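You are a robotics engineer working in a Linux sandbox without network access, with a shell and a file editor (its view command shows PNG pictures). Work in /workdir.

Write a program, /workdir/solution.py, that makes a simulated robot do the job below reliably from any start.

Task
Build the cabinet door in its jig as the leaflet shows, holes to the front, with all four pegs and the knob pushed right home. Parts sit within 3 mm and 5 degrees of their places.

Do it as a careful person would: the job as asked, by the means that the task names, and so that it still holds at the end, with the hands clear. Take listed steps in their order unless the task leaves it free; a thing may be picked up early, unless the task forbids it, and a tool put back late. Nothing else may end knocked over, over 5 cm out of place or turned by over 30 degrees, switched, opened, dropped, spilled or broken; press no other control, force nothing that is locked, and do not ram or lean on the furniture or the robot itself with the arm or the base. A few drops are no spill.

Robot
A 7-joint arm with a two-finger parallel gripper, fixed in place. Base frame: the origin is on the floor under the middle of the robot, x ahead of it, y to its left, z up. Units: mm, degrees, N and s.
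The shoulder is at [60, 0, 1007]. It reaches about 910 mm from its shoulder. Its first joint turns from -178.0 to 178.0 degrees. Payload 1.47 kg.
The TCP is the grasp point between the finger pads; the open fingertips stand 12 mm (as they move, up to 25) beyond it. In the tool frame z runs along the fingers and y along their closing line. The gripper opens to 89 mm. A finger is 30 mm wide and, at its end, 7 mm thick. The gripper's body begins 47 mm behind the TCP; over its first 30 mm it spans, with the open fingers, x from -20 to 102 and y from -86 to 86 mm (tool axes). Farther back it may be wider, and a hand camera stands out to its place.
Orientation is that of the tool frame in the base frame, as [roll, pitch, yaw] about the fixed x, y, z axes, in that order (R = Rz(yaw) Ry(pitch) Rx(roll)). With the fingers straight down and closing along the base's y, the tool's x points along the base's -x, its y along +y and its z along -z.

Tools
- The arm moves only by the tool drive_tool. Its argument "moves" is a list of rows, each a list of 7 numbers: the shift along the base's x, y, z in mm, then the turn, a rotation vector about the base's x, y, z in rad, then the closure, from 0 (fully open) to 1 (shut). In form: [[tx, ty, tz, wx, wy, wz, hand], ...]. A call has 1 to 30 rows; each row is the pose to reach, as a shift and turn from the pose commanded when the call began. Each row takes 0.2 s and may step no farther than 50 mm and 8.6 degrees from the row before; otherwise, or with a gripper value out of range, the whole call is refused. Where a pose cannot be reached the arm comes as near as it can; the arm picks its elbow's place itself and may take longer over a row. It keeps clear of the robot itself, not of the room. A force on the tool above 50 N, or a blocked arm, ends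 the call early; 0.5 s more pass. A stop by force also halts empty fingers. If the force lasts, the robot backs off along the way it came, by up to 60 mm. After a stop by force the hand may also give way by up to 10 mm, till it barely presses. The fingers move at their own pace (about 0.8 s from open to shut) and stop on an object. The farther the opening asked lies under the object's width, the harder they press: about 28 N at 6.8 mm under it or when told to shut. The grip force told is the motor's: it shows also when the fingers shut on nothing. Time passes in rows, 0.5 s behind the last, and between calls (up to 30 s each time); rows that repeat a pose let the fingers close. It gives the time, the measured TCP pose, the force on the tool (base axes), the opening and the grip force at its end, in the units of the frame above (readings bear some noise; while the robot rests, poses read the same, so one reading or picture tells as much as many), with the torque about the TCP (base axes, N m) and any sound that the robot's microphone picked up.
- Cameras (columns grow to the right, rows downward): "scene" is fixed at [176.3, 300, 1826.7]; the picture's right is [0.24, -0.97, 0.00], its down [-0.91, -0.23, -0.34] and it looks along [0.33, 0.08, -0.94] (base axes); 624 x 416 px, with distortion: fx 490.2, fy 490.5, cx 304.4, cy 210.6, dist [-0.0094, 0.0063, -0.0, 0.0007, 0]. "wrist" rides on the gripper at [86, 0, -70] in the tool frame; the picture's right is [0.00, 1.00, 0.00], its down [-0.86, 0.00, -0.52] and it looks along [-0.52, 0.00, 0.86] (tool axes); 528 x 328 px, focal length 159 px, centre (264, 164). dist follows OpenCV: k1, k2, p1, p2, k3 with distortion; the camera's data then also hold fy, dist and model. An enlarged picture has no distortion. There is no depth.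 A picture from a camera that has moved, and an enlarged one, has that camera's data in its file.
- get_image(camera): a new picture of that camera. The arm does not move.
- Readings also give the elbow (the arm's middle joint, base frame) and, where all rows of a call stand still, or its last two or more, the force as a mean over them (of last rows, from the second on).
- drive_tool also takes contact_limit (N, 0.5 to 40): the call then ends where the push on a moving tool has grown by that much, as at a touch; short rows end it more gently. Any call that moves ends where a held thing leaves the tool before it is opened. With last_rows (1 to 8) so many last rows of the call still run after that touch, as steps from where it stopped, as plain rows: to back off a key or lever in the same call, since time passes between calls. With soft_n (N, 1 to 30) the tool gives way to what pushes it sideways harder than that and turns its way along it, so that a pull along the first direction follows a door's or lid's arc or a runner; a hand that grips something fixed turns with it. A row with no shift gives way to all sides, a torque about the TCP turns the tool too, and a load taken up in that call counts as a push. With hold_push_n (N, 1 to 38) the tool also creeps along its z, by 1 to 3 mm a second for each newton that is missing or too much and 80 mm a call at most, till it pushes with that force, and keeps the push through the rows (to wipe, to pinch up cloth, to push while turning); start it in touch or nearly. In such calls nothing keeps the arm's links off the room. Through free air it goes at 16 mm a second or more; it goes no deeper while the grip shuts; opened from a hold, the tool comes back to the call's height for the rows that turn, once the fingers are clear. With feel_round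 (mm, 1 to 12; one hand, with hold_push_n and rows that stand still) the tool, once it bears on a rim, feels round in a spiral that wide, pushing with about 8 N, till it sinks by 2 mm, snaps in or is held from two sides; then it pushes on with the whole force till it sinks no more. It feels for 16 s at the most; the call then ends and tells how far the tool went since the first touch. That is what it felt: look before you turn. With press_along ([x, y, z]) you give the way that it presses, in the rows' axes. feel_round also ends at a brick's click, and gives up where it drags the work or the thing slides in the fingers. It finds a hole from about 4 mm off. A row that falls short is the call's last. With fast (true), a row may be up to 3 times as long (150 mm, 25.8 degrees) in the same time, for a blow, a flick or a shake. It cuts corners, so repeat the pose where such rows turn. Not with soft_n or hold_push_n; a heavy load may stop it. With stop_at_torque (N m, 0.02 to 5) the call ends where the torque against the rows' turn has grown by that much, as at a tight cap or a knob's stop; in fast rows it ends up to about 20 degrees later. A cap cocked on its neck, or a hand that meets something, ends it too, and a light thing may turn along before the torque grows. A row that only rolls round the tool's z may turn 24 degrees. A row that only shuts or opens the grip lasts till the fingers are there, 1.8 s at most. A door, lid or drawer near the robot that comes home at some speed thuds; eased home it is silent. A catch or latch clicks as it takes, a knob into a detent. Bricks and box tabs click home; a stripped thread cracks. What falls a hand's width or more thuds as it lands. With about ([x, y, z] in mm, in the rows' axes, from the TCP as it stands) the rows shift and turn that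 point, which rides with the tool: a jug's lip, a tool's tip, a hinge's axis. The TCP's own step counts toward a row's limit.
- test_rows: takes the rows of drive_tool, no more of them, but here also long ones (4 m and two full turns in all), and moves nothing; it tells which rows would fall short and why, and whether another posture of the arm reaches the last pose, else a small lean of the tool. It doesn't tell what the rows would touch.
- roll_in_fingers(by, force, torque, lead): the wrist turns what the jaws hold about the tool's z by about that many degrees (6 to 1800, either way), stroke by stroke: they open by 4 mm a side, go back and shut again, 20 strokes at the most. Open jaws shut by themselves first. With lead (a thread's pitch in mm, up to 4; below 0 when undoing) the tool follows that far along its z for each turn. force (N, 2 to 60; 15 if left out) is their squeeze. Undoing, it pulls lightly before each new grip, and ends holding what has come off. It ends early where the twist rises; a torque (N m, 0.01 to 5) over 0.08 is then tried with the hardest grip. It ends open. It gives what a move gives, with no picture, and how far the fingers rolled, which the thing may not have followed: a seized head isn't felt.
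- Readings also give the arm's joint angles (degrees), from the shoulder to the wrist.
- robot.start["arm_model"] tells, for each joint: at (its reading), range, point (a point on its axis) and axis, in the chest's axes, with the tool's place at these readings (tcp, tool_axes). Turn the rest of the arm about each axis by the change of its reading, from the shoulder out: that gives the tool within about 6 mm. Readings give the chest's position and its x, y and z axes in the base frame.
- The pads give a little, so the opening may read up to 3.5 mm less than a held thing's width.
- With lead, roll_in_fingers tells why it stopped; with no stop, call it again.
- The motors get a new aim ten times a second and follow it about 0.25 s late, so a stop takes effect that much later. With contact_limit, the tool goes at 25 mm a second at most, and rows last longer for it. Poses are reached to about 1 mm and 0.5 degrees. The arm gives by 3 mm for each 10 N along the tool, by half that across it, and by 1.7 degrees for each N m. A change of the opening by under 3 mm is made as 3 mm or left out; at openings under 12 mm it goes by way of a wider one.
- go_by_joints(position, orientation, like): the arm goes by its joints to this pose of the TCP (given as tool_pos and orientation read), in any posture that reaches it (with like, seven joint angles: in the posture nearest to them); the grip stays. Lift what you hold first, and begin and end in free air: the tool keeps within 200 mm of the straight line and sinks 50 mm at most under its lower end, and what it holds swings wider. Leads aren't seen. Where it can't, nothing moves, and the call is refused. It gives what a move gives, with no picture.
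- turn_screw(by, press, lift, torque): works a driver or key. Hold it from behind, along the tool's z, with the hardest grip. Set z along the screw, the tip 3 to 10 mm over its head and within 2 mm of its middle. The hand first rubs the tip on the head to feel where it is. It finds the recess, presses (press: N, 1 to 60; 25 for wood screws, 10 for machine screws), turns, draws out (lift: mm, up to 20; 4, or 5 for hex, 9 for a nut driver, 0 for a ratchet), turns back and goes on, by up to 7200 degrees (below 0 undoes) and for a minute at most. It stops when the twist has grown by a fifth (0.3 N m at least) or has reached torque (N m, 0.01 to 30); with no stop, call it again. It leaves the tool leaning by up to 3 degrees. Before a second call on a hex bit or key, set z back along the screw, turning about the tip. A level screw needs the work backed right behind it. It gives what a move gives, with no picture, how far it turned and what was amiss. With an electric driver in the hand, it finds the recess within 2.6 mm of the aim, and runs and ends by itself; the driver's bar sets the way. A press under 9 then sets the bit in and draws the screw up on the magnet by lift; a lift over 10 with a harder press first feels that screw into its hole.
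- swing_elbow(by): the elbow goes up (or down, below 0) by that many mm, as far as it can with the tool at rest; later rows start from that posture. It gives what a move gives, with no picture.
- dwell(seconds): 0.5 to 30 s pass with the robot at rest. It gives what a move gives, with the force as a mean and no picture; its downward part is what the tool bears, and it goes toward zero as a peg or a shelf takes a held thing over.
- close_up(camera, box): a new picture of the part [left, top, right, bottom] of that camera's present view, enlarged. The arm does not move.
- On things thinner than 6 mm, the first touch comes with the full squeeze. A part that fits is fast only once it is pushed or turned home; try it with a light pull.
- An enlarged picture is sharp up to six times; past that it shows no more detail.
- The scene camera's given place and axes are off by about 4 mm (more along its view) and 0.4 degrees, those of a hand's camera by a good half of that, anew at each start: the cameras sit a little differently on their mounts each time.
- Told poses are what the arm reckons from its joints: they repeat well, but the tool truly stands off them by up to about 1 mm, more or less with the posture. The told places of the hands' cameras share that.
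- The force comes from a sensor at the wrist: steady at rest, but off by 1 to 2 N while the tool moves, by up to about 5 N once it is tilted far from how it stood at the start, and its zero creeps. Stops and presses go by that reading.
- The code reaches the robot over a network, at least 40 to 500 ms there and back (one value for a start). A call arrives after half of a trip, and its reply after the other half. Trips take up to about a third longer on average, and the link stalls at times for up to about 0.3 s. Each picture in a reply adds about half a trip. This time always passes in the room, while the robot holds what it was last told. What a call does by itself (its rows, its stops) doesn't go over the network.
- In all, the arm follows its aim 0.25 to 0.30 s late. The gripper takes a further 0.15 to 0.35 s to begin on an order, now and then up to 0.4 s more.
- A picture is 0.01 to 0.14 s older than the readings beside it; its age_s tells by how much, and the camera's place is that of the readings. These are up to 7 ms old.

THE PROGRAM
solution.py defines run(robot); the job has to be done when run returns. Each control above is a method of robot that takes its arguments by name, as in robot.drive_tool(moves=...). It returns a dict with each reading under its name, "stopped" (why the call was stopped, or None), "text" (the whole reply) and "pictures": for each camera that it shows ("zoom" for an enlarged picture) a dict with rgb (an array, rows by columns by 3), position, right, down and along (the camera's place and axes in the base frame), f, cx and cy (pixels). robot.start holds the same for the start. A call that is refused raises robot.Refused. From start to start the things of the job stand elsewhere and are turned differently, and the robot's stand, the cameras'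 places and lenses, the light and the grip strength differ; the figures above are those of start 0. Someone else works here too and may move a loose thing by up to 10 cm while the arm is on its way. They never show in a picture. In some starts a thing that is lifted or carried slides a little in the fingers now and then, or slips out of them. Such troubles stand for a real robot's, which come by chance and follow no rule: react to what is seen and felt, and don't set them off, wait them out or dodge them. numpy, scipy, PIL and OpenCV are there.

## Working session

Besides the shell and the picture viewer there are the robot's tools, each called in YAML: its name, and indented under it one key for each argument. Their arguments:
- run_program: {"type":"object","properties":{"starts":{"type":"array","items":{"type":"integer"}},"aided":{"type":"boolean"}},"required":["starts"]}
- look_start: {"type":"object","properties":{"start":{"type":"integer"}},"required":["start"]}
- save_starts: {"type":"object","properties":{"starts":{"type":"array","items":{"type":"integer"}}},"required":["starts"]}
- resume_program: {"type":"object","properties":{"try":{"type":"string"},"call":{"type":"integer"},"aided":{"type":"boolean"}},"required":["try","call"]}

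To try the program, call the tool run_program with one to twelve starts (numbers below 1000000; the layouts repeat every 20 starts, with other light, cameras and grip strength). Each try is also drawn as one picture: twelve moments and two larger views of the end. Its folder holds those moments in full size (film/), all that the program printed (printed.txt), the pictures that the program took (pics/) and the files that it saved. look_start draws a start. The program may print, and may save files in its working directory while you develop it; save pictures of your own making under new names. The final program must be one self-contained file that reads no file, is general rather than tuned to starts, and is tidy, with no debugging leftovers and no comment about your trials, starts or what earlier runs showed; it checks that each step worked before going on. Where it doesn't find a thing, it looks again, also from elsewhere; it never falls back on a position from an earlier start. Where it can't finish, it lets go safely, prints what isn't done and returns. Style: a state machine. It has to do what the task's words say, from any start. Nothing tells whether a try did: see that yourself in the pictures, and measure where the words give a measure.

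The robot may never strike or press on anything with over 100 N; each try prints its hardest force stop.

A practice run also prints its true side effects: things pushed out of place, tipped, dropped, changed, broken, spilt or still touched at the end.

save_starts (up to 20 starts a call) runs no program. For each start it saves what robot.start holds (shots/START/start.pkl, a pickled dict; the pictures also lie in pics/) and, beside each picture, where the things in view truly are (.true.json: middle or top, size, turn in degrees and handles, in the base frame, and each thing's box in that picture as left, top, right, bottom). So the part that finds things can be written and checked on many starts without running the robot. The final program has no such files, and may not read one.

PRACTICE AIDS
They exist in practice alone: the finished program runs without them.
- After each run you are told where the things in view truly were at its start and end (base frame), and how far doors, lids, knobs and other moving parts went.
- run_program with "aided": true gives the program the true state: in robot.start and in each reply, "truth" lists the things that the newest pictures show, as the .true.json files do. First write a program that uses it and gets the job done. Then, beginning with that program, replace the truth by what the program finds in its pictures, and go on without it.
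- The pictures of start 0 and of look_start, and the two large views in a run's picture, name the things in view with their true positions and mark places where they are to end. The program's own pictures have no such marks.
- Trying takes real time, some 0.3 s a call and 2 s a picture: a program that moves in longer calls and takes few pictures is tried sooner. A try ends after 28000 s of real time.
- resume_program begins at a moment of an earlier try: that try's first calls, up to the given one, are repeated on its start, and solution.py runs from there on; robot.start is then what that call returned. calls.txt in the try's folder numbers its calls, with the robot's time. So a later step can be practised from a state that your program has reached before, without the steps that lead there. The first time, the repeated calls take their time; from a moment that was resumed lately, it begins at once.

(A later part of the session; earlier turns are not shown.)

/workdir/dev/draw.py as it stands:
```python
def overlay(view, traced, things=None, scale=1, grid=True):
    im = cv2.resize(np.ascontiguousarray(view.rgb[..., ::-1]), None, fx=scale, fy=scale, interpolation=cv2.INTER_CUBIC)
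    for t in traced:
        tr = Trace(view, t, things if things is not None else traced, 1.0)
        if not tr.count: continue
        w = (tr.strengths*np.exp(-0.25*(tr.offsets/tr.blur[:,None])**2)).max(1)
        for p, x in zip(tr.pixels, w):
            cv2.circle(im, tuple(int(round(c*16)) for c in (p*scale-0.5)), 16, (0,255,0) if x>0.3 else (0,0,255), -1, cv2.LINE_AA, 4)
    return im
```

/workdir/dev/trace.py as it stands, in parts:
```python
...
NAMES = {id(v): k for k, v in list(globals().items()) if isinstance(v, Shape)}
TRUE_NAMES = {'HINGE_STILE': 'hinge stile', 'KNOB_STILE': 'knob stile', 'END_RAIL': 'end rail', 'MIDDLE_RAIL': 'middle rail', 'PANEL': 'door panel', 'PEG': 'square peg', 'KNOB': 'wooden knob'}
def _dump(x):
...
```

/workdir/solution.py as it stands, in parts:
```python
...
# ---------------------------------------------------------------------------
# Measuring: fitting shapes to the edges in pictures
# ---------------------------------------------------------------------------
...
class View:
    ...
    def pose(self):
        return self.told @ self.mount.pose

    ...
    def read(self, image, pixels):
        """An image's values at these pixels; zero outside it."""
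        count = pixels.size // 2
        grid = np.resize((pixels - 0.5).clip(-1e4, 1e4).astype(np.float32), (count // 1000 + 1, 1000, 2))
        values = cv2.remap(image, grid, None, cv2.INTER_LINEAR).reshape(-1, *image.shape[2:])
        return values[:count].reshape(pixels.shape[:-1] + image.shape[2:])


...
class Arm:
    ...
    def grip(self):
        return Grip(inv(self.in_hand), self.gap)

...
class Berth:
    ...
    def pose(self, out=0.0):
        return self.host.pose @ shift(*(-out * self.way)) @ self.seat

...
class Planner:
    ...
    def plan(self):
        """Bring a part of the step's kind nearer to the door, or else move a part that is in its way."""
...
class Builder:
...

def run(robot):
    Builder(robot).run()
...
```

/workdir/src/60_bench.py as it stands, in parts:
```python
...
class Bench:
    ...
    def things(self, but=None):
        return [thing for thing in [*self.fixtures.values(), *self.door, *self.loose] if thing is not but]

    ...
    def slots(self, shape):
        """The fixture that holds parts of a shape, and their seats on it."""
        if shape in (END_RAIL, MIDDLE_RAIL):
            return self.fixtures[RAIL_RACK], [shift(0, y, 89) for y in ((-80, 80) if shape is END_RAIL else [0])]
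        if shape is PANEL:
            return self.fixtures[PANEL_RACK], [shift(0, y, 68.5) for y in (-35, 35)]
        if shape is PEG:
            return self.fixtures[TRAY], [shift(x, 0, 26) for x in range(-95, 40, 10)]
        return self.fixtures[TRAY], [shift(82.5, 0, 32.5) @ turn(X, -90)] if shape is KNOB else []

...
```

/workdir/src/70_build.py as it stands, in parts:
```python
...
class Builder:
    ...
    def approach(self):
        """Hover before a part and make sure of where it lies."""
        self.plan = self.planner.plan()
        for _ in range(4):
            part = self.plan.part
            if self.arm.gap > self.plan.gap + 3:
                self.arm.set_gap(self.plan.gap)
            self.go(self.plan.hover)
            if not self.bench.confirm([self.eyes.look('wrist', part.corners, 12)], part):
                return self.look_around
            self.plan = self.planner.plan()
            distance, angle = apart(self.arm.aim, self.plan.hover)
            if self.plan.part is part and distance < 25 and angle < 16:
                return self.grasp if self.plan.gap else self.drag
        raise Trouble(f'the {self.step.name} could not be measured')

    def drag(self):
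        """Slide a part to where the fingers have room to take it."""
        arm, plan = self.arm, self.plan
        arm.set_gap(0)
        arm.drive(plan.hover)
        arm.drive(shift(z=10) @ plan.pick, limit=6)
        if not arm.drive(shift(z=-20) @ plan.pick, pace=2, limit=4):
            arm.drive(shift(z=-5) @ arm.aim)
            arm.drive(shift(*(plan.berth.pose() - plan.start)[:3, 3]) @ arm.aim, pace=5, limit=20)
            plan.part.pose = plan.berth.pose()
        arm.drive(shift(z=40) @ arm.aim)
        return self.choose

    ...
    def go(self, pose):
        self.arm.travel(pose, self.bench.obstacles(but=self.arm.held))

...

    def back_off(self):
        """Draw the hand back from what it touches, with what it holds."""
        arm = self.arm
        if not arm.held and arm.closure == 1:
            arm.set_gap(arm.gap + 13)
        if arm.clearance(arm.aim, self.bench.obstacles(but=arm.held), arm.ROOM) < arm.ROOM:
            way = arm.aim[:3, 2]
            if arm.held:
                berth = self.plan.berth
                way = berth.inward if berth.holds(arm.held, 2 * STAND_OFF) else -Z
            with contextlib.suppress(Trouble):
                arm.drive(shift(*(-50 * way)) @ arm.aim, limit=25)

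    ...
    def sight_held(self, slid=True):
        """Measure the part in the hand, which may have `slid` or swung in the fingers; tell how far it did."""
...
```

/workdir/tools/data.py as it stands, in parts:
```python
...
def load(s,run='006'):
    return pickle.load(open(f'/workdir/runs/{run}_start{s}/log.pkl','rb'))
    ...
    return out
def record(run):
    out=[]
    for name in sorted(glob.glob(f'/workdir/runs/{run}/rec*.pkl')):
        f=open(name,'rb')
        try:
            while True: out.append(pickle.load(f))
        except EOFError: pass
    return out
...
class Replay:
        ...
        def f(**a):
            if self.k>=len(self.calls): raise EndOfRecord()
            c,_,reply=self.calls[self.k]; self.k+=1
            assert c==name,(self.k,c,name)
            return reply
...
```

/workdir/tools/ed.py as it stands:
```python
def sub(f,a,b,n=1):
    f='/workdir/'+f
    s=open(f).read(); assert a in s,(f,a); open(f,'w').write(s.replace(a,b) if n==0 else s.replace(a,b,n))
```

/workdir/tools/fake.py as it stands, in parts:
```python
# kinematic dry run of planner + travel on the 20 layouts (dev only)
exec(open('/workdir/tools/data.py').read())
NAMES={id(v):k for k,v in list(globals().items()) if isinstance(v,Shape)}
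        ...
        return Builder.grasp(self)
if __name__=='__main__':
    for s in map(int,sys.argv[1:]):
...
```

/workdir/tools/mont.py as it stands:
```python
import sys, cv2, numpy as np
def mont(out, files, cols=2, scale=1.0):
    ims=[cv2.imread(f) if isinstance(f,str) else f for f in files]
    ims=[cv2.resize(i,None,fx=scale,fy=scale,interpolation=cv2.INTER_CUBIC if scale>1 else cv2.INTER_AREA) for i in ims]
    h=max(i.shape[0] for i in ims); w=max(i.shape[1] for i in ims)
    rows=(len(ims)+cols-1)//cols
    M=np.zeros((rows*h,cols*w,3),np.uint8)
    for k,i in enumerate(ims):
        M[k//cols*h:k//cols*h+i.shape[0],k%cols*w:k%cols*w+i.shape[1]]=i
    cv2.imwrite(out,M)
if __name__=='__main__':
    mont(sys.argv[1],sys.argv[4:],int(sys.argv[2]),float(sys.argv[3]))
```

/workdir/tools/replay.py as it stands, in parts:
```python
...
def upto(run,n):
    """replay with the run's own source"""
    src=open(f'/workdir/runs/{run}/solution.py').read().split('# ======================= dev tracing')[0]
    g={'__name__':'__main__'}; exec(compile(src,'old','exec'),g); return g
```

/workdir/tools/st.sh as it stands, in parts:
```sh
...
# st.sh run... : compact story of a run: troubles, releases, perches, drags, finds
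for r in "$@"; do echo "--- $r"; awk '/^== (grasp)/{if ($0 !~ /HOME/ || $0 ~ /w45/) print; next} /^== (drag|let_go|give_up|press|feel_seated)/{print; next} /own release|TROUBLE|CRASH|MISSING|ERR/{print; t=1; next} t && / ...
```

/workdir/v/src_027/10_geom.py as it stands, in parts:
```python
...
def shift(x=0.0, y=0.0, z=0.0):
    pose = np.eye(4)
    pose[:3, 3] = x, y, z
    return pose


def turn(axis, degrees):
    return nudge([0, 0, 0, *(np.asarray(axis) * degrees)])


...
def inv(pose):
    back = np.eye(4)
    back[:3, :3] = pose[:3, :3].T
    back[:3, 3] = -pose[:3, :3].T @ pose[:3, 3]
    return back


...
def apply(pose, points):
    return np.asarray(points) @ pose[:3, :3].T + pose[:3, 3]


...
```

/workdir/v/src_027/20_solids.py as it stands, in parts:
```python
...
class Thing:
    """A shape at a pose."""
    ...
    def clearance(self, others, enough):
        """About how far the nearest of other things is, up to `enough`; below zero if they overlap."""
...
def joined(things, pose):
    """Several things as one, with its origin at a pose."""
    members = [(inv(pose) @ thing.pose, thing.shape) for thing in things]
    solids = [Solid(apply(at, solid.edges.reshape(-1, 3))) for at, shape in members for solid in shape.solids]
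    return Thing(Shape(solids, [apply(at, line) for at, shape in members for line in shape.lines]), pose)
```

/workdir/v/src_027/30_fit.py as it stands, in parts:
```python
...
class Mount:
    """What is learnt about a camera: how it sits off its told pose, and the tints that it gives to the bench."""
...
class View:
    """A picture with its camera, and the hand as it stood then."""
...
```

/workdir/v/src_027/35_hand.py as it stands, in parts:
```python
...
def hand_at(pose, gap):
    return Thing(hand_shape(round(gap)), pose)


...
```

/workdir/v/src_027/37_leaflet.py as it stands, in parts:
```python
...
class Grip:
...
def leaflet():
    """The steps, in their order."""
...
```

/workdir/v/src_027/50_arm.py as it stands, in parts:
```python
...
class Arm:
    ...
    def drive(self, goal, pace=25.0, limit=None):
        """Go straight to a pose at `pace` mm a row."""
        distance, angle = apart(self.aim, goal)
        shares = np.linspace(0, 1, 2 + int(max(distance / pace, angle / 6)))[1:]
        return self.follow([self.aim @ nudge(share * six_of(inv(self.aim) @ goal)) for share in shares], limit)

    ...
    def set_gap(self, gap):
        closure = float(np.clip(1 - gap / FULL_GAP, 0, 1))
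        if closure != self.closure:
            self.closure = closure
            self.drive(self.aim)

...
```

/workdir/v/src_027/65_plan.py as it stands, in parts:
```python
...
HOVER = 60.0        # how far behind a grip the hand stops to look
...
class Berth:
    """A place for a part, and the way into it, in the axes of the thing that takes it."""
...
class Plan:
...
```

```bash
cd /workdir && awk '/== approach right panel/{p=1} p' runs/029_start152/log.txt | grep "^==\|^  M\|TROUBLE" | sed "s/  */ /g; s/\[ /[/g; s/ \]/]/g" | cut -c1-170 | head -60
```

```text
== approach right panel cpu 66 
 M024 confirm True 60/ 56 PANEL at [260.1 25.1 69.] d [-0. 0. 0.1] [-0.4 -0.6 0.2] err [-0.8 -0.2 1.]
== grasp right panel cpu 71 grip w6 c8 gap 30 [0.41 0.05 -0.91] HOME
== carry right panel cpu 71 
 M025 sight 0.85 PANEL at [57.7 -50.3 298.5] d [-6.2 -0.3 6.6] [0.1 6. -0.1] ERR [-5.9 0.1 6.5] host [-0.6 0.4 0.1 -0.2 -0. 0.] proud 158.8
== fit right panel cpu 73 
 M026 sight 0.73 PANEL at [62.7 1. 292.7] d [-0.1 -0.1 0.] [-0. 0.1 -0.] ERR [-7.3 -0.3 6.7] host [-0.9 -0.1 0.3 -0.2 -0. 0.] proud 152.9
 M027 sight 0.73 PANEL at [59.7 -48.8 302.7] d [-0.1 0.3 -0.] [-0.1 -0.1 0.] ERR [-7.5 -0.5 6.7] host [-0.8 0.1 0.1 -0.2 0. 0.] proud 162.8
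 M028 sight 0.75 PANEL at [62.9 0.6 293.] d [0.2 -0.4 -0.1] [0.1 -0.1 0.1] ERR [-7.8 0.1 6.] host [-0.6 0.1 0.3 -0.2 -0. 0.] proud 153.2
 M029 sight 0.72 PANEL at [60.7 -49.7 302.3] d [-0.1 0.3 0.] [-0.1 -0. -0.] ERR [-7.2 -0.7 6.3] host [-0.6 -0. 0.2 -0.2 -0. 0.] proud 162.4
 M030 sight 0.74 PANEL at [62.9 1. 293.3] d [-0.1 -0.2 -0.] [0. 0. -0.1] ERR [-7.1 -0.2 6.3] host [-0.7 0.1 0.3 -0.2 -0. 0.] proud 153.5
 M031 sight 0.72 PANEL at [58.6 -49.1 302.8] d [-1.8 0.3 0.2] [-0.1 0.8 0.1] ERR [-9.3 -0.1 8.8] host [-0.5 0.2 0.2 -0.2 0. 0.] proud 162.9
!! TROUBLE the right panel does not go in
== recover right panel cpu 75 
== carry right panel cpu 75 
 M032 sight 0.76 PANEL at [259.8 -44.6 123.5] d [0.1 -0.7 -0.1] [0.2 -0. -0.1] ERR [-10.3 0.1 8.5] host [-0.4 0.6 0.5 0.5 0. 0.] proud 54.6
== fit right panel cpu 75 
 M033 sight 0.81 PANEL at [259.2 -44.1 103.6] d [-0.1 0.4 -0.] [-0.2 0.1 0.1] ERR [-10.2 -0.1 8.6] host [-0.4 0.3 0.4 0.3 0. 0.] proud 34.6
 M034 sight 0.80 PANEL at [256.2 -44.4 134.] d [-0.1 -0.2 -0.1] [0.1 -0.1 0.] ERR [-10.3 -0.5 8.] host [-0.7 0.5 0.4 0.4 0. 0.] proud 65.2
 M035 sight 0.81 PANEL at [259.5 -45.2 104.2] d [0.1 -0.1 -0.] [0. -0. 0.1] ERR [-9.9 0.2 8.2] host [-0.4 0.4 0.3 0.3 0. 0.] proud 35.3
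 M036 sight 0.77 PANEL at [257.2 -44.4 133.6] d [0.1 0. -0.] [-0. 0.1 -0.] ERR [-10.1 0.3 8.6] host [-0.4 0.6 0.6 0.5 0. 0.] proud 64.6
 M037 sight 0.80 PANEL at [259. -45.6 103.1] d [-0.8 0.1 0.] [0. 0.1 0.] ERR [-10.4 -0.2 8.1] host [-0.5 0.5 0.4 0.4 0. 0.] proud 34.2
 M038 sight 0.78 PANEL at [256.2 -43.8 133.8] d [0.6 -0. -0.] [-0.1 -0. 0.] ERR [-10.4 0.1 7.8] host [-0.7 0.5 0.6 0.5 0. 0.] proud 64.7
!! TROUBLE the right panel does not go in
== recover right panel cpu 76 
== let_go right panel cpu 76 
== look_around right panel cpu 77 
 M039 stock 7 mounts [array([0.2, -0.8, 0.9, 0. , 0.2, 0.1]), array([0.7, 4.2, -4.4, 0.4, -0.5, -0.4])] 
== approach right panel cpu 90 
!! TROUBLE there is no way to grip the right panel
== recover right panel cpu 91 
== let_go right panel cpu 91 
== look_around right panel cpu 91 
 M040 stock 7 mounts [array([0.2, -0.8, 0.9, 0. , 0.2, 0.1]), array([1.4, 4.5, -4.5, 0.4, -0.5, -0.4])] 
== approach right panel cpu 99 
!! TROUBLE there is no way to grip the right panel
== recover right panel cpu 100 
== let_go right panel cpu 100 
== look_around right panel cpu 100 
 M041 stock 7 mounts [array([0.2, -0.8, 0.9, 0. , 0.2, 0.1]), array([1.5, 4.7, -4.5, 0.4, -0.5, -0.4])] 
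== approach right panel cpu 108 
!! TROUBLE there is no way to grip the right panel
== recover right panel cpu 109 
== let_go right panel cpu 109 
== look_around right panel cpu 109 
 M042 stock 7 mounts [array([0.2, -0.8, 0.9, 0. , 0.2, 0.1]), array([1.5, 4.7, -4.5, 0.4, -0.5, -0.4])] 
== approach right panel cpu 117 
!! TROUBLE there is no way to grip the right panel
== recover right panel cpu 118 
== let_go right panel cpu 118 
== look_around right panel cpu 118 
 M043 stock 7 mounts [array([0.2, -0.8, 0.9, 0. , 0.2, 0.1]), array([1.5, 4.7, -4.6, 0.4, -0.5, -0.4])] 
== approach right panel cpu 126 
!! TROUBLE there is no way to grip the right panel
== recover right panel cpu 127 
== let_go right panel cpu 127 
== look_around right panel cpu 127 
 M044 stock 7 mounts [array([0.2, -0.8, 0.9, 0. , 0.2, 0.1]), array([1.5, 4.7, -4.6, 0.4, -0.5, -0.4])] 
== approach right panel cpu 135 
!! TROUBLE there is no way to grip the right panel
```

```bash
cd /workdir && python3 tools/mont.py /tmp/a.png 1 0.9 runs/029_start152/m025.jpg runs/029_start152/m032.jpg; grep -h "sight.*PANEL" runs/02[6-9]*/log.txt | awk '$0 ~ /proud 1[2-9][0-9]/' | grep -o "\(err\|ERR\) \[[^]]*\]" | tr -d '[]' | awk '{a=$2<0?-$2:$2; h[int(a)]++} END{for(k in h) print k,h[k]}' | sort -n | tr '\n' ';'
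```

```text
0 112;1 18;2 2;5 1;7 5;9 1;
```

View /tmp/a.png

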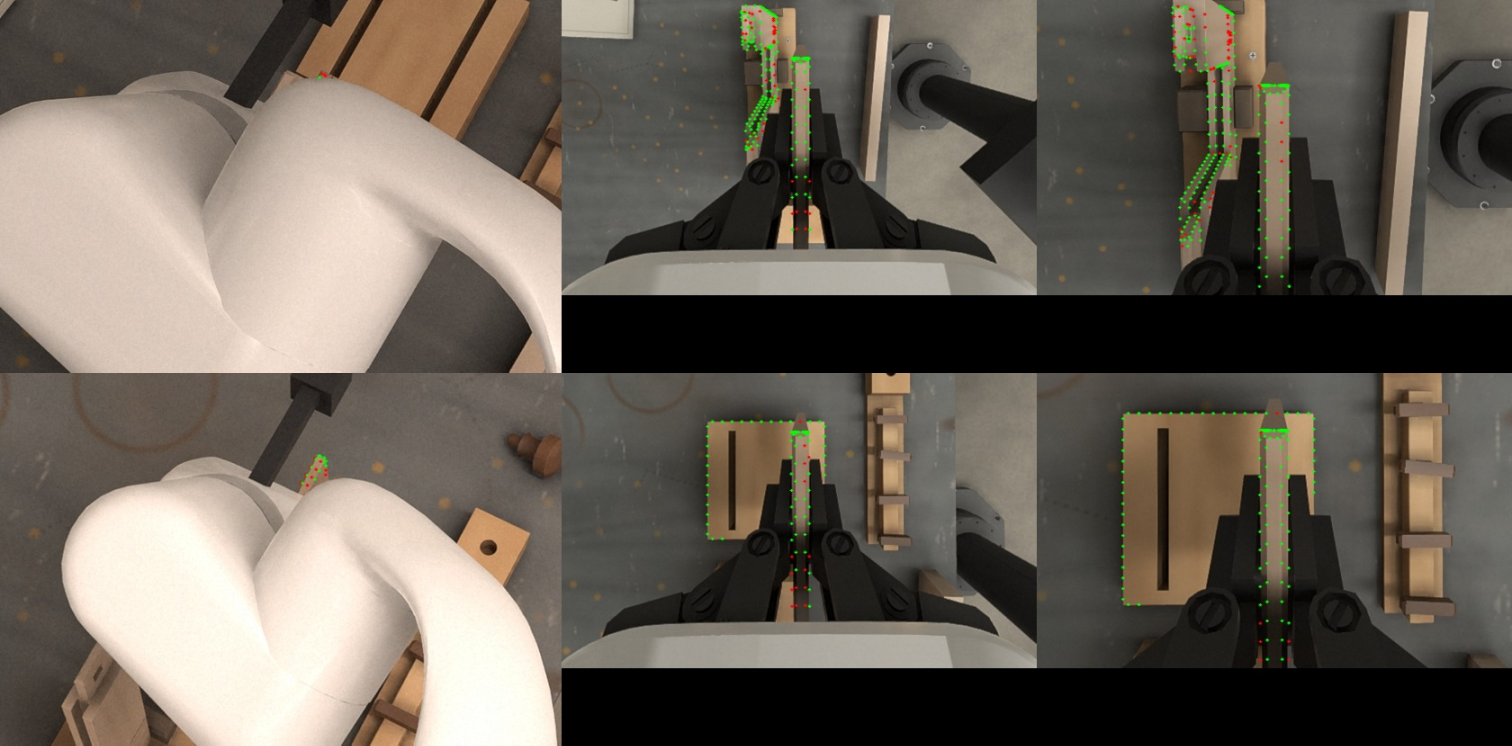

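```bash
cd /workdir && grep -B6 -A8 "left the tool" runs/029_start163/log.txt | sed "s/  */ /g" | cut -c1-150; ls runs/029_start163/film | tail -4; ls runs/029_start163/m*.jpg | tail -6
```

```text
 TRUE door panel [260.3 -46. 69. ] y-0 t90
 #137 t228 drive n2 [ 0. -0. 35.] r0 {'contact_limit': 38.0} -> [260.1 -44.8 144.3] F [ 1 0 -1] gap 5.9 
 TRUE door panel [260.3 -44.6 104. ] y-0 t90
== carry left panel cpu 38 
 #138 t230 drive n1 [ 0. 0. 25.] r0 -> [260.3 -45.6 168.7] F [ 0 0 -1] gap 5.9 
 TRUE door panel [260.3 -46. 128. ] y-0 t90
 #139 t233 drive n10 [-323.8 -4.7 163.9] r0 -> [-64.1 -50.6 333.6] F [1 0 0] gap 0.0 heard: thud / stopped in row 10: the held thing left the tool; th
 TRUE door panel [-38.1 -54. 77. ] y2 t94
!! TROUBLE the part has left the fingers
== trace_slip left panel cpu 38 
 #140 t234 drive n1 [0. 0. 0.] r0 -> [-63.9 -50.6 333.5] F [1 0 0] gap 12.8 
 TRUE door panel [ -89.8 -109.8 31. ] y-0 t152
 TRUE knob stile [ -10.7 -150.9 22. ] y-0 t90
 #141 t237 drive n3 [-0.1 0. 50. ] r0 {'contact_limit': 25.0} -> [-64.6 -50.4 383.4] F [0 1 0] gap 12.8 
== look_around left panel cpu 38 
08_343s.png
09_453s.png
10_569s.png
11_689s.png
runs/029_start163/m037.jpg
runs/029_start163/m038.jpg
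runs/029_start163/m039.jpg
runs/029_start163/m040.jpg
runs/029_start163/m041.jpg
runs/029_start163/m042.jpg
```

```bash
cd /workdir && grep "stock\|found\|confirm" runs/029_start163/log.txt | tail -22 | sed "s/  */ /g; s/mounts.*)]//" | cut -c1-130; python3 tools/mont.py /tmp/a.png 1 0.65 runs/029_start163/m028.jpg runs/029_start163/m032.jpg
```

```text
 found KNOB 0.39 [ 374. -140. 33. -90. -1. 0.] err [0.4 0.9 0.6]
 found PANEL 0.57 [ -90. -110. 31. -0. -154. -93.] err [-0.3 0.1 0.4]
 M020 confirm True 59/ 58 PANEL at [260.6 23.9 69.2] d [ 0.4 -1.2 -0.5] [-0.1 -0.1 0.2] err [ 0.2 -0.8 1.2]
 M024 confirm True 60/ 60/ 0/ 0 60/ 0/ PANEL at [ -89.6 -110.3 31.8] d [ 0.6 -0.6 0.4] [-0.1 0.1 -0.1] err [ 0.2 -0.5 0.8]
 M025 confirm True 59/ 59/ 58/ 60/ 0/ 0 PANEL at [ -89.4 -110. 31.8] d [ 0.2 0.2 -0. ] [ 0.1 -0.1 0.1] err [ 0.4 -0.3 0.8]
 M026 confirm True 60/ 59/ 0/ 0 0/ 0 0/ 0 PANEL at [ -89.4 -110.2 31.5] d [-0.1 -0.2 -0.3] [-0. 0.1 -0. ] err [ 0.4 -0.5 0.5]
 M027 confirm True 60/ 60/ 56/ 0/ 0/ 0 PANEL at [ -89.4 -110.1 31.6] d [0.1 0.2 0.1] [ 0.1 0. -0. ] err [ 0.4 -0.3 0.6]
 M028 confirm True 60/ 60/ 0/ 46/ 0/ 0 PANEL at [ -89.3 -110. 31.8] d [0.1 0.1 0.1] [-0. -0.1 0. ] err [ 0.5 -0.2 0.8]
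 M029 confirm True 59/ 59/ 58/ 0/ 0 30/ PANEL at [ -89.7 -110.2 31.6] d [-0.4 -0.2 -0.1] [-0. 0.1 0. ] err [ 0.1 -0.4 0.6]
 M030 confirm True 59/ 59/ 56/ 0/ 0 45/ 0 PANEL at [ -89.5 -110.2 31.7] d [ 0.2 -0. 0. ] [ 0. 0.1 -0. ] err [ 0.3 -0.4 0.7]
 M031 confirm True 60/ 60/ 60/ 0/ 0/ 0 PANEL at [ -89.8 -110.1 31.8] d [-0.2 0.1 0.1] [-0. -0.1 0.1] err [ 0.1 -0.3 0.8]
 M032 confirm True 60/ 60/ 45/ 52/ 0/ PANEL at [ -89.3 -110.1 31.7] d [ 0.4 0. -0.1] [-0. 0. -0.] err [ 0.5 -0.3 0.7]
 M033 confirm True 60/ 60/ 0/ 0 60/ 0/ PANEL at [ -89.4 -110. 31.7] d [-0.1 0.1 -0.1] [0. 0. 0.] err [ 0.4 -0.2 0.7]
 M034 confirm True 61/ 61/ 55/ 0/ 0 0/ PANEL at [ -89.3 -110.1 31.8] d [ 0.1 -0. 0.1] [-0. -0. -0.] err [ 0.5 -0.3 0.8]
 M035 confirm True 60/ 61/ 54/ 0/ 48/ 0 PANEL at [ -89.1 -110.2 31.8] d [ 0.2 -0.2 0. ] [-0. -0.1 0. ] err [ 0.7 -0.5 0.8]
 M036 confirm True 59/ 59/ 0/ 0 0/ 0/ 0 PANEL at [ -89.6 -110.2 31.7] d [-0.5 0. -0.2] [-0. 0.1 -0.1] err [ 0.2 -0.4 0.7]
 M037 confirm True 61/ 61/ 0/ 0 55/ 0/ 0 PANEL at [ -89.5 -110.1 31.8] d [0.2 0.1 0.2] [ 0.1 -0.1 0. ] err [ 0.4 -0.4 0.8]
 M038 confirm True 60/ 60/ 55/ 0/ 0 50/ PANEL at [ -89.4 -110.1 31.8] d [ 0.1 0. -0. ] [-0. 0. 0.] err [ 0.4 -0.4 0.8]
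 M039 confirm True 58/ 58/ 0/ 32/ 29/ 24 PANEL at [ -89.4 -110.1 31.8] d [-0. 0. -0.] [-0.1 -0. 0. ] err [ 0.4 -0.3 0.8]
 M040 confirm True 60/ 60/ 58/ 60/ 0/ 0 PANEL at [ -89.3 -110.1 31.9] d [ 0.1 -0. 0.1] [ 0. 0.1 -0. ] err [ 0.5 -0.3 0.9]
 M041 confirm True 60/ 60/ 59/ 0/ 0/ 0 PANEL at [ -89.4 -110. 31.6] d [-0.1 0.1 -0.3] [ 0. -0.1 -0. ] err [ 0.4 -0.3 0.6]
 M042 confirm True 60/ 60/ 59/ 53/ 0/ PANEL at [ -89.7 -110.1 31.9] d [-0.3 -0.1 0.3] [-0. 0.1 0. ] err [ 0.1 -0.3 0.9]
```

View /tmp/a.png

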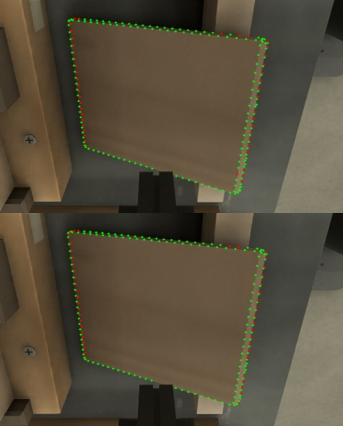

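```bash
cd /workdir && grep -A14 "M024 confirm" runs/029_start163/log.txt | sed "s/  */ /g" | cut -c1-150; cat src/20_solids.py | sed -n 1,150p
```

```text
 M024 confirm True 60/ 60/ 0/ 0 60/ 0/ PANEL at [ -89.6 -110.3 31.8] d [ 0.6 -0.6 0.4] [-0.1 0.1 -0.1] err [ 0.2 -0.5 0.8]
== drag right panel cpu 71 
 #198 t360 drive n1 [ 0.7 -0.6 0.6] r0 -> [ -89.1 -109.9 147. ] F [0 0 0] gap 0.0 
 #199 t362 drive n3 [ -0. -0. -50.] r0 {'contact_limit': 6.0} -> [ -89.6 -110.3 97.2] F [0 0 0] gap 0.0 
 #200 t366 drive n16 [ 0. 0. -30.] r0 {'contact_limit': 4.0} -> [ -89.6 -110. 66.6] F [0 0 0] gap 0.0 
 #201 t368 drive n2 [ 0. 0. 40.] r0 -> [ -89.9 -110.4 107.1] F [0 0 0] gap 0.0 
== approach right panel cpu 71 
 #202 t372 drive n2 [ 0.1 0. 40. ] r0 -> [ -90. -110.8 147.5] F [0 0 0] gap 0.0 
 M025 confirm True 59/ 59/ 58/ 60/ 0/ 0 PANEL at [ -89.4 -110. 31.8] d [ 0.2 0.2 -0. ] [ 0.1 -0.1 0.1] err [ 0.4 -0.3 0.8]
== drag right panel cpu 79 
 #204 t378 drive n1 [ 0.3 0.3 -0.2] r0 -> [ -88.6 -109.3 146.4] F [0 0 0] gap 0.0 
 #205 t380 drive n3 [ 0. 0. -50.] r0 {'contact_limit': 6.0} -> [ -89.7 -109.6 96.5] F [0 0 0] gap 0.0 
 #206 t384 drive n16 [ 0. 0. -30.] r0 {'contact_limit': 4.0} -> [ -88.8 -110. 66. ] F [0 0 0] gap 0.0 
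 #207 t386 drive n2 [ 0. 0. 40.] r0 -> [ -89.1 -110.1 106.9] F [1 0 0] gap 0.0 
== approach right panel cpu 79 
# ---------------------------------------------------------------------------
# Shapes: convex solids, and the edges that a camera sees of them
# ---------------------------------------------------------------------------

class Solid:
    """The convex hull of some corners."""

    def __init__(self, corners):
        hull = ConvexHull(corners)
        self.planes = np.unique(hull.equations.round(5), axis=0)
        edges, sides = [], []
        for face, others in enumerate(hull.neighbors):
            for k, other in enumerate(others):
                normals = hull.equations[[face, other], :3]
                if face < other and normals[0] @ normals[1] < 0.9999:
                    edges.append(hull.points[np.delete(hull.simplices[face], k)])
                    sides.append(normals)
        self.edges, self.sides = np.array(edges), np.array(sides)

    def distance(self, points):
        """About how far points lie outside; below zero inside."""
        return (points @ self.planes[:, :3].T + self.planes[:, 3]).max(axis=-1)

    def entry(self, eye, points):
        """The share of the way from an eye to each point that lies before the solid; 1 if it is not in the way."""
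        at_eye = self.planes[:, :3] @ eye + self.planes[:, 3] + 0.08
        at_end = points @ self.planes[:, :3].T + self.planes[:, 3] + 0.08
        crossing = at_eye / (at_eye - at_end + 1e-12)
        enter = np.where(at_eye > 0, np.where(at_end > 0, 2.0, crossing), 0.0).max(axis=1)
        leave = np.where((at_eye <= 0) & (at_end > 0), crossing, 1.0).min(axis=1)
        return np.where((enter > 0) & (enter < leave), enter, 1.0)


def box_corners(x, y, z):
    return np.array(list(itertools.product(x, y, z)), float)


def box(x, y, z):
    return Solid(box_corners(x, y, z))


def span(size, middle=0.0):
    return np.array([middle - size / 2, middle + size / 2])


def bevelled(x, y, z, inset, rise):
    """A box that is bevelled round its face at z[1]."""
    narrower = np.array([inset, -inset])
    brim = z[1] - np.sign(z[1] - z[0]) * rise
    return Solid(np.vstack([box_corners(x, y, [z[0], brim]),
                            box_corners(x + narrower, y + narrower, [z[1]])]))


def loop(points):
    return np.stack([points, np.roll(points, -1, axis=0)], axis=1)


def rectangle(x, y, z):
    return loop(box_corners(x, y, z)[[0, 1, 3, 2]])


def ring(radius, y, count=24):
    angles = np.arange(count) * 2 * np.pi / count
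    return np.column_stack([radius * np.cos(angles), np.full(count, y), radius * np.sin(angles)])


def spread_along(edges, counts):
    """So many points on each edge, and the edge's direction at each."""
    edge = np.repeat(np.arange(len(edges)), counts)
    share = (np.arange(len(edge)) - (np.cumsum(counts) - counts)[edge] + 0.5) / counts[edge]
    runs = edges[edge, 1] - edges[edge, 0]
    return edges[edge, 0] + share[:, None] * runs, unit(runs)


class Shape:
    """Solids, lines on their faces such as the rims of holes, and pockets in which other things may sit."""

    def __init__(self, solids, lines=(), wood=None, pockets=()):
        self.solids, self.lines, self.wood, self.pockets = solids, lines, wood, pockets
        self.edges = np.concatenate([solid.edges for solid in solids] + list(lines))
        self.sides = np.concatenate([solid.sides for solid in solids] + [0 * line for line in lines])
        self.crease = np.sum(self.sides[:, 0] * self.sides[:, 1], axis=1) < 0.94
        self.lengths = np.linalg.norm(self.edges[:, 1] - self.edges[:, 0], axis=1)
        self.corners = np.unique(self.edges.reshape(-1, 3), axis=0)
        self.low, self.high = self.corners.min(axis=0), self.corners.max(axis=0)
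        self.radius = np.linalg.norm(self.corners, axis=1).max()
        self.levers = np.radians(np.linalg.norm((self.high - self.low) * (1 - np.eye(3)), axis=1) / 2)  # mm a degree
        counts = (self.lengths / max(4, self.radius / 50)).astype(int)
        self.skin = np.vstack([self.corners, spread_along(self.edges, counts)[0],
                               *(solid.edges.mean(axis=(0, 1)) for solid in solids if not pockets)])

    def marks(self, spacing, eye):
        """Points on the edges that face an eye, and the edges' directions there."""
        facing = np.einsum('esk,ek->es', self.sides, eye - self.edges[:, 0]) >= 0
        shown = np.where(self.crease, facing.any(axis=1), facing[:, 0] != facing[:, 1])
        counts = np.maximum(1, np.round((self.lengths[shown] / spacing) ** 0.8))
        return spread_along(self.edges[shown], counts.astype(int))

    def distance(self, points, enough):
        """About how far the nearest of some points lies outside, up to `enough`."""
        near = points[np.all((points > self.low - enough) & (points < self.high + enough), axis=1)]
        if not len(near):
            return enough
        distances = np.min([solid.distance(near) for solid in self.solids], axis=0)
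        for pocket in self.pockets:
            distances = np.maximum(distances, -pocket.distance(near).clip(0))
        return min(enough, distances.min())


class Thing:
    """A shape at a pose."""

    def __init__(self, shape, pose):
        self.shape, self.pose = shape, pose

    @property
    def place(self):
        return self.pose[:3, 3]

    @property
    def corners(self):
        return apply(self.pose, self.shape.corners)

    def entry(self, eye, points):
        back = inv(self.pose)
        eye, points = apply(back, eye), apply(back, points)
        near = np.linalg.norm(np.cross(unit(points - eye), eye), axis=1) < self.shape.radius + 5
        shares = np.ones(len(points))
        if near.any():
            shares[near] = np.min([solid.entry(eye, points[near]) for solid in self.shape.solids], axis=0)
        return shares

    def clearance(self, others, enough):
        """About how far the nearest of other things is, up to `enough`; below zero if they overlap."""
        for other in others:
            distance = np.linalg.norm(other.place - self.place)
            if enough > -3 and distance < self.shape.radius + other.shape.radius + enough:
                relative = inv(self.pose) @ other.pose
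                enough = self.shape.distance(apply(relative, other.shape.skin), enough)
                enough = other.shape.distance(apply(inv(relative), self.shape.skin), enough)
        return enough


def joined(things, pose):
    """Several things as one, with its origin at a pose."""
    members = [(inv(pose) @ thing.pose, thing.shape) for thing in things]
    solids = [Solid(apply(at, solid.edges.reshape(-1, 3))) for at, shape in members for solid in shape.solids]
    return Thing(Shape(solids, [apply(at, line) for at, shape in members for line in shape.lines]), pose)
```

```bash
cd /workdir
cat > tools/grab.py <<'E'
# replay runs with their own program; store each sight_held situation -> data/held_RUN.pkl
import pickle,glob,sys,os,numpy as np
from PIL import Image
src=open('/workdir/tools/data.py').read(); exec(src[src.index('def record'):])
os.makedirs('/workdir/data',exist_ok=True)
for run in sys.argv[1:]:
    code=open(f'/workdir/runs/{run}/solution.py').read(); code=code[:code.index('def run(robot)')]
    g={}; exec(compile(code,'s','exec'),g); N={id(v):k for k,v in g.items() if isinstance(v,g['Shape'])}
    r=Replay(run); b=g['Builder'](r); out=[]; B=g['Builder']; f=B.sight_held
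    T=lambda ts:[(N[id(t.shape)],t.pose.copy()) for t in ts]
    def sh(self,*a,**k):
        part=self.arm.held; be=self.plan.berth; k0=r.k; e=self.eyes
        d=dict(run=run,k=k0,args=a,part=T([part])[0],pose=self.arm.pose,in_hand=self.arm.in_hand,gap=self.arm.gap,grip=self.plan.grip.pose,step=self.steps.index(self.step),
            berth=(N.get(id(be.host.shape)),be.nominal,be.seat,be.way,be.mouth,be.lead,be.final),door=T(self.bench.door),fixtures=T(self.bench.fixtures.values()),loose=T([t for t in self.bench.loose if t is not part]),
            mounts={n:(m.pose,m.grey) for n,m in e.mounts.items()})
        try: return f(self,*a,**k)
        finally:
            c=r.calls[k0:r.k]; d['pics']=[(x[1]['camera'],x[2]['pictures']['zoom']) for x in c]; d['truth']=[t for x in c for t in x[2].get('truth') or []]; d['result']=part.pose; out.append(d)
    B.sight_held=sh
    try: b.run()
    except (EndOfRecord,AssertionError) as e: print('stopped',repr(e))
    pickle.dump(out,open(f'/workdir/data/held_{run}.pkl','wb')); print(run,len(out),flush=True)
E
export OMP_NUM_THREADS=1; R=$(ls runs | grep "^02[789]_"); A=$(echo "$R" | awk 'NR%2'); B=$(echo "$R" | awk 'NR%2==0'); (python3 tools/grab.py $A 026_start100 > /tmp/o1 2>&1 & python3 tools/grab.py $B 026_start116 026_start117 > /tmp/o2 2>&1; wait); grep -h "start\|stopped" /tmp/o1 /tmp/o2 | tr '\n' ';'
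```

```text
Still running in the background as job /tmp/bash_jobs.1000/640be0f5472a (pid 32113).
```

```bash
cd /workdir && python3 - <<'E'
exec(open('tools/ed.py').read())
sub('src/70_build.py',"""                self.arm.set_gap(self.plan.gap)
            self.go(self.plan.hover)""","""                self.narrow(self.plan.gap)
            self.go(self.plan.hover)""")
sub('src/70_build.py',"""        arm.set_gap(0)
        self.go(before @ shift(z=-HOVER / 2))""","""        self.narrow(0)
        self.go(before @ shift(z=-HOVER / 2))""")
sub('src/70_build.py',"""    def back_off(self):""",'''    def narrow(self, gap):
        """Narrow the empty fingers, once they are clear of what may stand between them."""
        arm = self.arm
        for _ in range(3):
            if hand_at(arm.aim, gap).clearance(self.bench.things(), 8) < 8:
                arm.drive(arm.aim @ shift(z=-15))
        arm.set_gap(gap)

    def back_off(self):''')
E
cat > tools/held.py <<'E'
# evaluate sight_held on stored situations: held.py SHAPE [slide] [half]
exec(open('/workdir/tools/data.py').read())
import types
def cases(name,first_only=True):
    for f in sorted(glob.glob('/workdir/data/held_*.pkl')):
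        last=None
        for d in pickle.load(open(f,'rb')):
            new=last is None or last['step']!=d['step'] or np.abs(last['grip']-d['grip']).max()>1e-6; last=d
            if d['part'][0]==name and (new or not first_only) and d['truth']: yield d
TN={'HINGE_STILE':'hinge stile','KNOB_STILE':'knob stile','END_RAIL':'end rail','MIDDLE_RAIL':'middle rail','PANEL':'door panel','PEG':'square peg','KNOB':'wooden knob'}
STEPS=leaflet()
def setup(d,slide=None):
    b=Builder.__new__(Builder); G=globals(); T=lambda e:Thing(G[e[0]],e[1].copy())
    b.steps=[replace(s) for s in STEPS]; fx=[T(e) for e in d['fixtures']]; b.bench=Bench(fx[0],b.steps); b.bench.fixtures={t.shape:t for t in fx}
    for s,e in zip(b.steps,d['door']): s.part=T(e)
    part=T(d['part']); b.bench.loose=[part]+[T(e) for e in d['loose']]; b.step=b.steps[d['step']]
    n,nom,*rest=d['berth']; host=Thing(G[n],nom) if n else joined(b.bench.door,nom)
    b.plan=Plan(part,part.pose,Grip(d['grip'],d['gap']),berth=Berth(host,*rest))
    b.arm=types.SimpleNamespace(held=part,pose=d['pose'],in_hand=d['in_hand'] if slide is None else slide@d['in_hand'],gap=d['gap']); part.pose=b.arm.pose@b.arm.in_hand
    mounts={n:Mount(n=='scene') for n in d['mounts']}
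    for n,(p,g) in d['mounts'].items(): mounts[n].pose,mounts[n].grey=p,g
    pics=iter(d['pics']); b.views=[]
    def look(cam,*a):
        c,p=next(pics); assert c==cam; b.views.append(View(p,mounts[c],hand_at(d['pose'],d['gap']))); return b.views[-1]
    b.eyes=types.SimpleNamespace(mounts=mounts,look=look)
    return b,part
def err(d,part,J):
    return min([(part.place-t['centre'])@J[:3,:3] for t in d['truth'] if t['name']==TN[d['part'][0]]] or [np.full(3,np.nan)],key=np.linalg.norm)
if __name__=='__main__':
    E=[]; size=float(sys.argv[2])
    for n,d in enumerate(cases(sys.argv[1])):
        if len(sys.argv)>3 and n%2!=int(sys.argv[3]): continue
        rng=np.random.default_rng(n); s=None
        if size:
            up=d['pose'][2,:3]*[1,0,1]; s=shift(*(up*rng.uniform(.3,1)*size+rng.normal(size=3)*[1,0,1]*size/6))@shift(z=15)@turn(Y,rng.normal()*4)@shift(z=-15)
        b,part=setup(d,s); J=b.bench.jig.pose; e0=err(d,part,J)
        try: b.sight_held()
        except Trouble as t: print(t)
        e=err(d,part,J); E.append(e)
        if abs(e[0])>2 or abs(e[2])>3.5: print(d['run'],d['k'],'before',e0.round(1),'after',e.round(1),'tilt %.0f'%np.degrees(np.arcsin(d['pose'][2,0])),'cam',apply(inv(d['in_hand']),[86,0,-70]).round())
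    E=np.abs(E); print(len(E),'mean',np.nanmean(E,axis=0).round(2),'x>2:',(E[:,0]>2).sum(),'x>4:',(E[:,0]>4).sum())
E
```

```text
(no output)
```

```bash
cd /workdir; grep -h "start\|stopped" /tmp/o1 /tmp/o2 | tr '\n' ';'; ls data | wc -l
```

```text
027_start100 24;027_start117 32;027_start123 24;027_start132 24;028_start140 24;028_start144 29;028_start146 24;028_start148 25;028_start151 27;029_start153 24;029_start155 24;approach: stopped in row 18: the held thing left the tool; the commanded pose is now the measured one;carry: stopped in row 4: the force on the tool passed its limit at 50 N (the readings are from after the stop); the commanded pose is now the measured one;029_start157 48;029_start162 27;027_start116 25;027_start122 27;027_start129 24;027_start138 26;028_start141 35;028_start145 28;028_start147 25;028_start150 28;029_start152 26;029_start154 28;029_start156 25;029_start159 24;25
```

```bash
cd /workdir && cat /tmp/bash_jobs.1000/640be0f5472a/stdout | tail -40; cat /tmp/bash_jobs.1000/640be0f5472a/stderr | tail; ls data | head -80; wc -l src/*
```

```text
027_start100 24;027_start117 32;027_start123 24;027_start132 24;028_start140 24;028_start144 29;028_start146 24;028_start148 25;028_start151 27;029_start153 24;029_start155 24;approach: stopped in row 18: the held thing left the tool; the commanded pose is now the measured one;carry: stopped in row 4: the force on the tool passed its limit at 50 N (the readings are from after the stop); the commanded pose is now the measured one;029_start157 48;029_start162 27;026_start100 26;027_start116 25;027_start122 27;027_start129 24;027_start138 26;028_start141 35;028_start145 28;028_start147 25;028_start150 28;029_start152 26;029_start154 28;029_start156 25;029_start159 24;029_start163 10;026_start116 22;026_start117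 25;held_026_start100.pkl
held_026_start116.pkl
held_026_start117.pkl
held_027_start100.pkl
held_027_start116.pkl
held_027_start117.pkl
held_027_start122.pkl
held_027_start123.pkl
held_027_start129.pkl
held_027_start132.pkl
held_027_start138.pkl
held_028_start140.pkl
held_028_start141.pkl
held_028_start144.pkl
held_028_start145.pkl
held_028_start146.pkl
held_028_start147.pkl
held_028_start148.pkl
held_028_start150.pkl
held_028_start151.pkl
held_029_start152.pkl
held_029_start153.pkl
held_029_start154.pkl
held_029_start155.pkl
held_029_start156.pkl
held_029_start157.pkl
held_029_start159.pkl
held_029_start162.pkl
held_029_start163.pkl
    76 src/10_geom.py
   150 src/20_solids.py
    81 src/25_kit.py
   216 src/30_fit.py
   165 src/32_spot.py
    38 src/35_hand.py
   128 src/37_leaflet.py
    97 src/40_kin.py
   235 src/50_arm.py
   180 src/60_bench.py
   325 src/65_plan.py
   461 src/70_build.py
  2152 total
```

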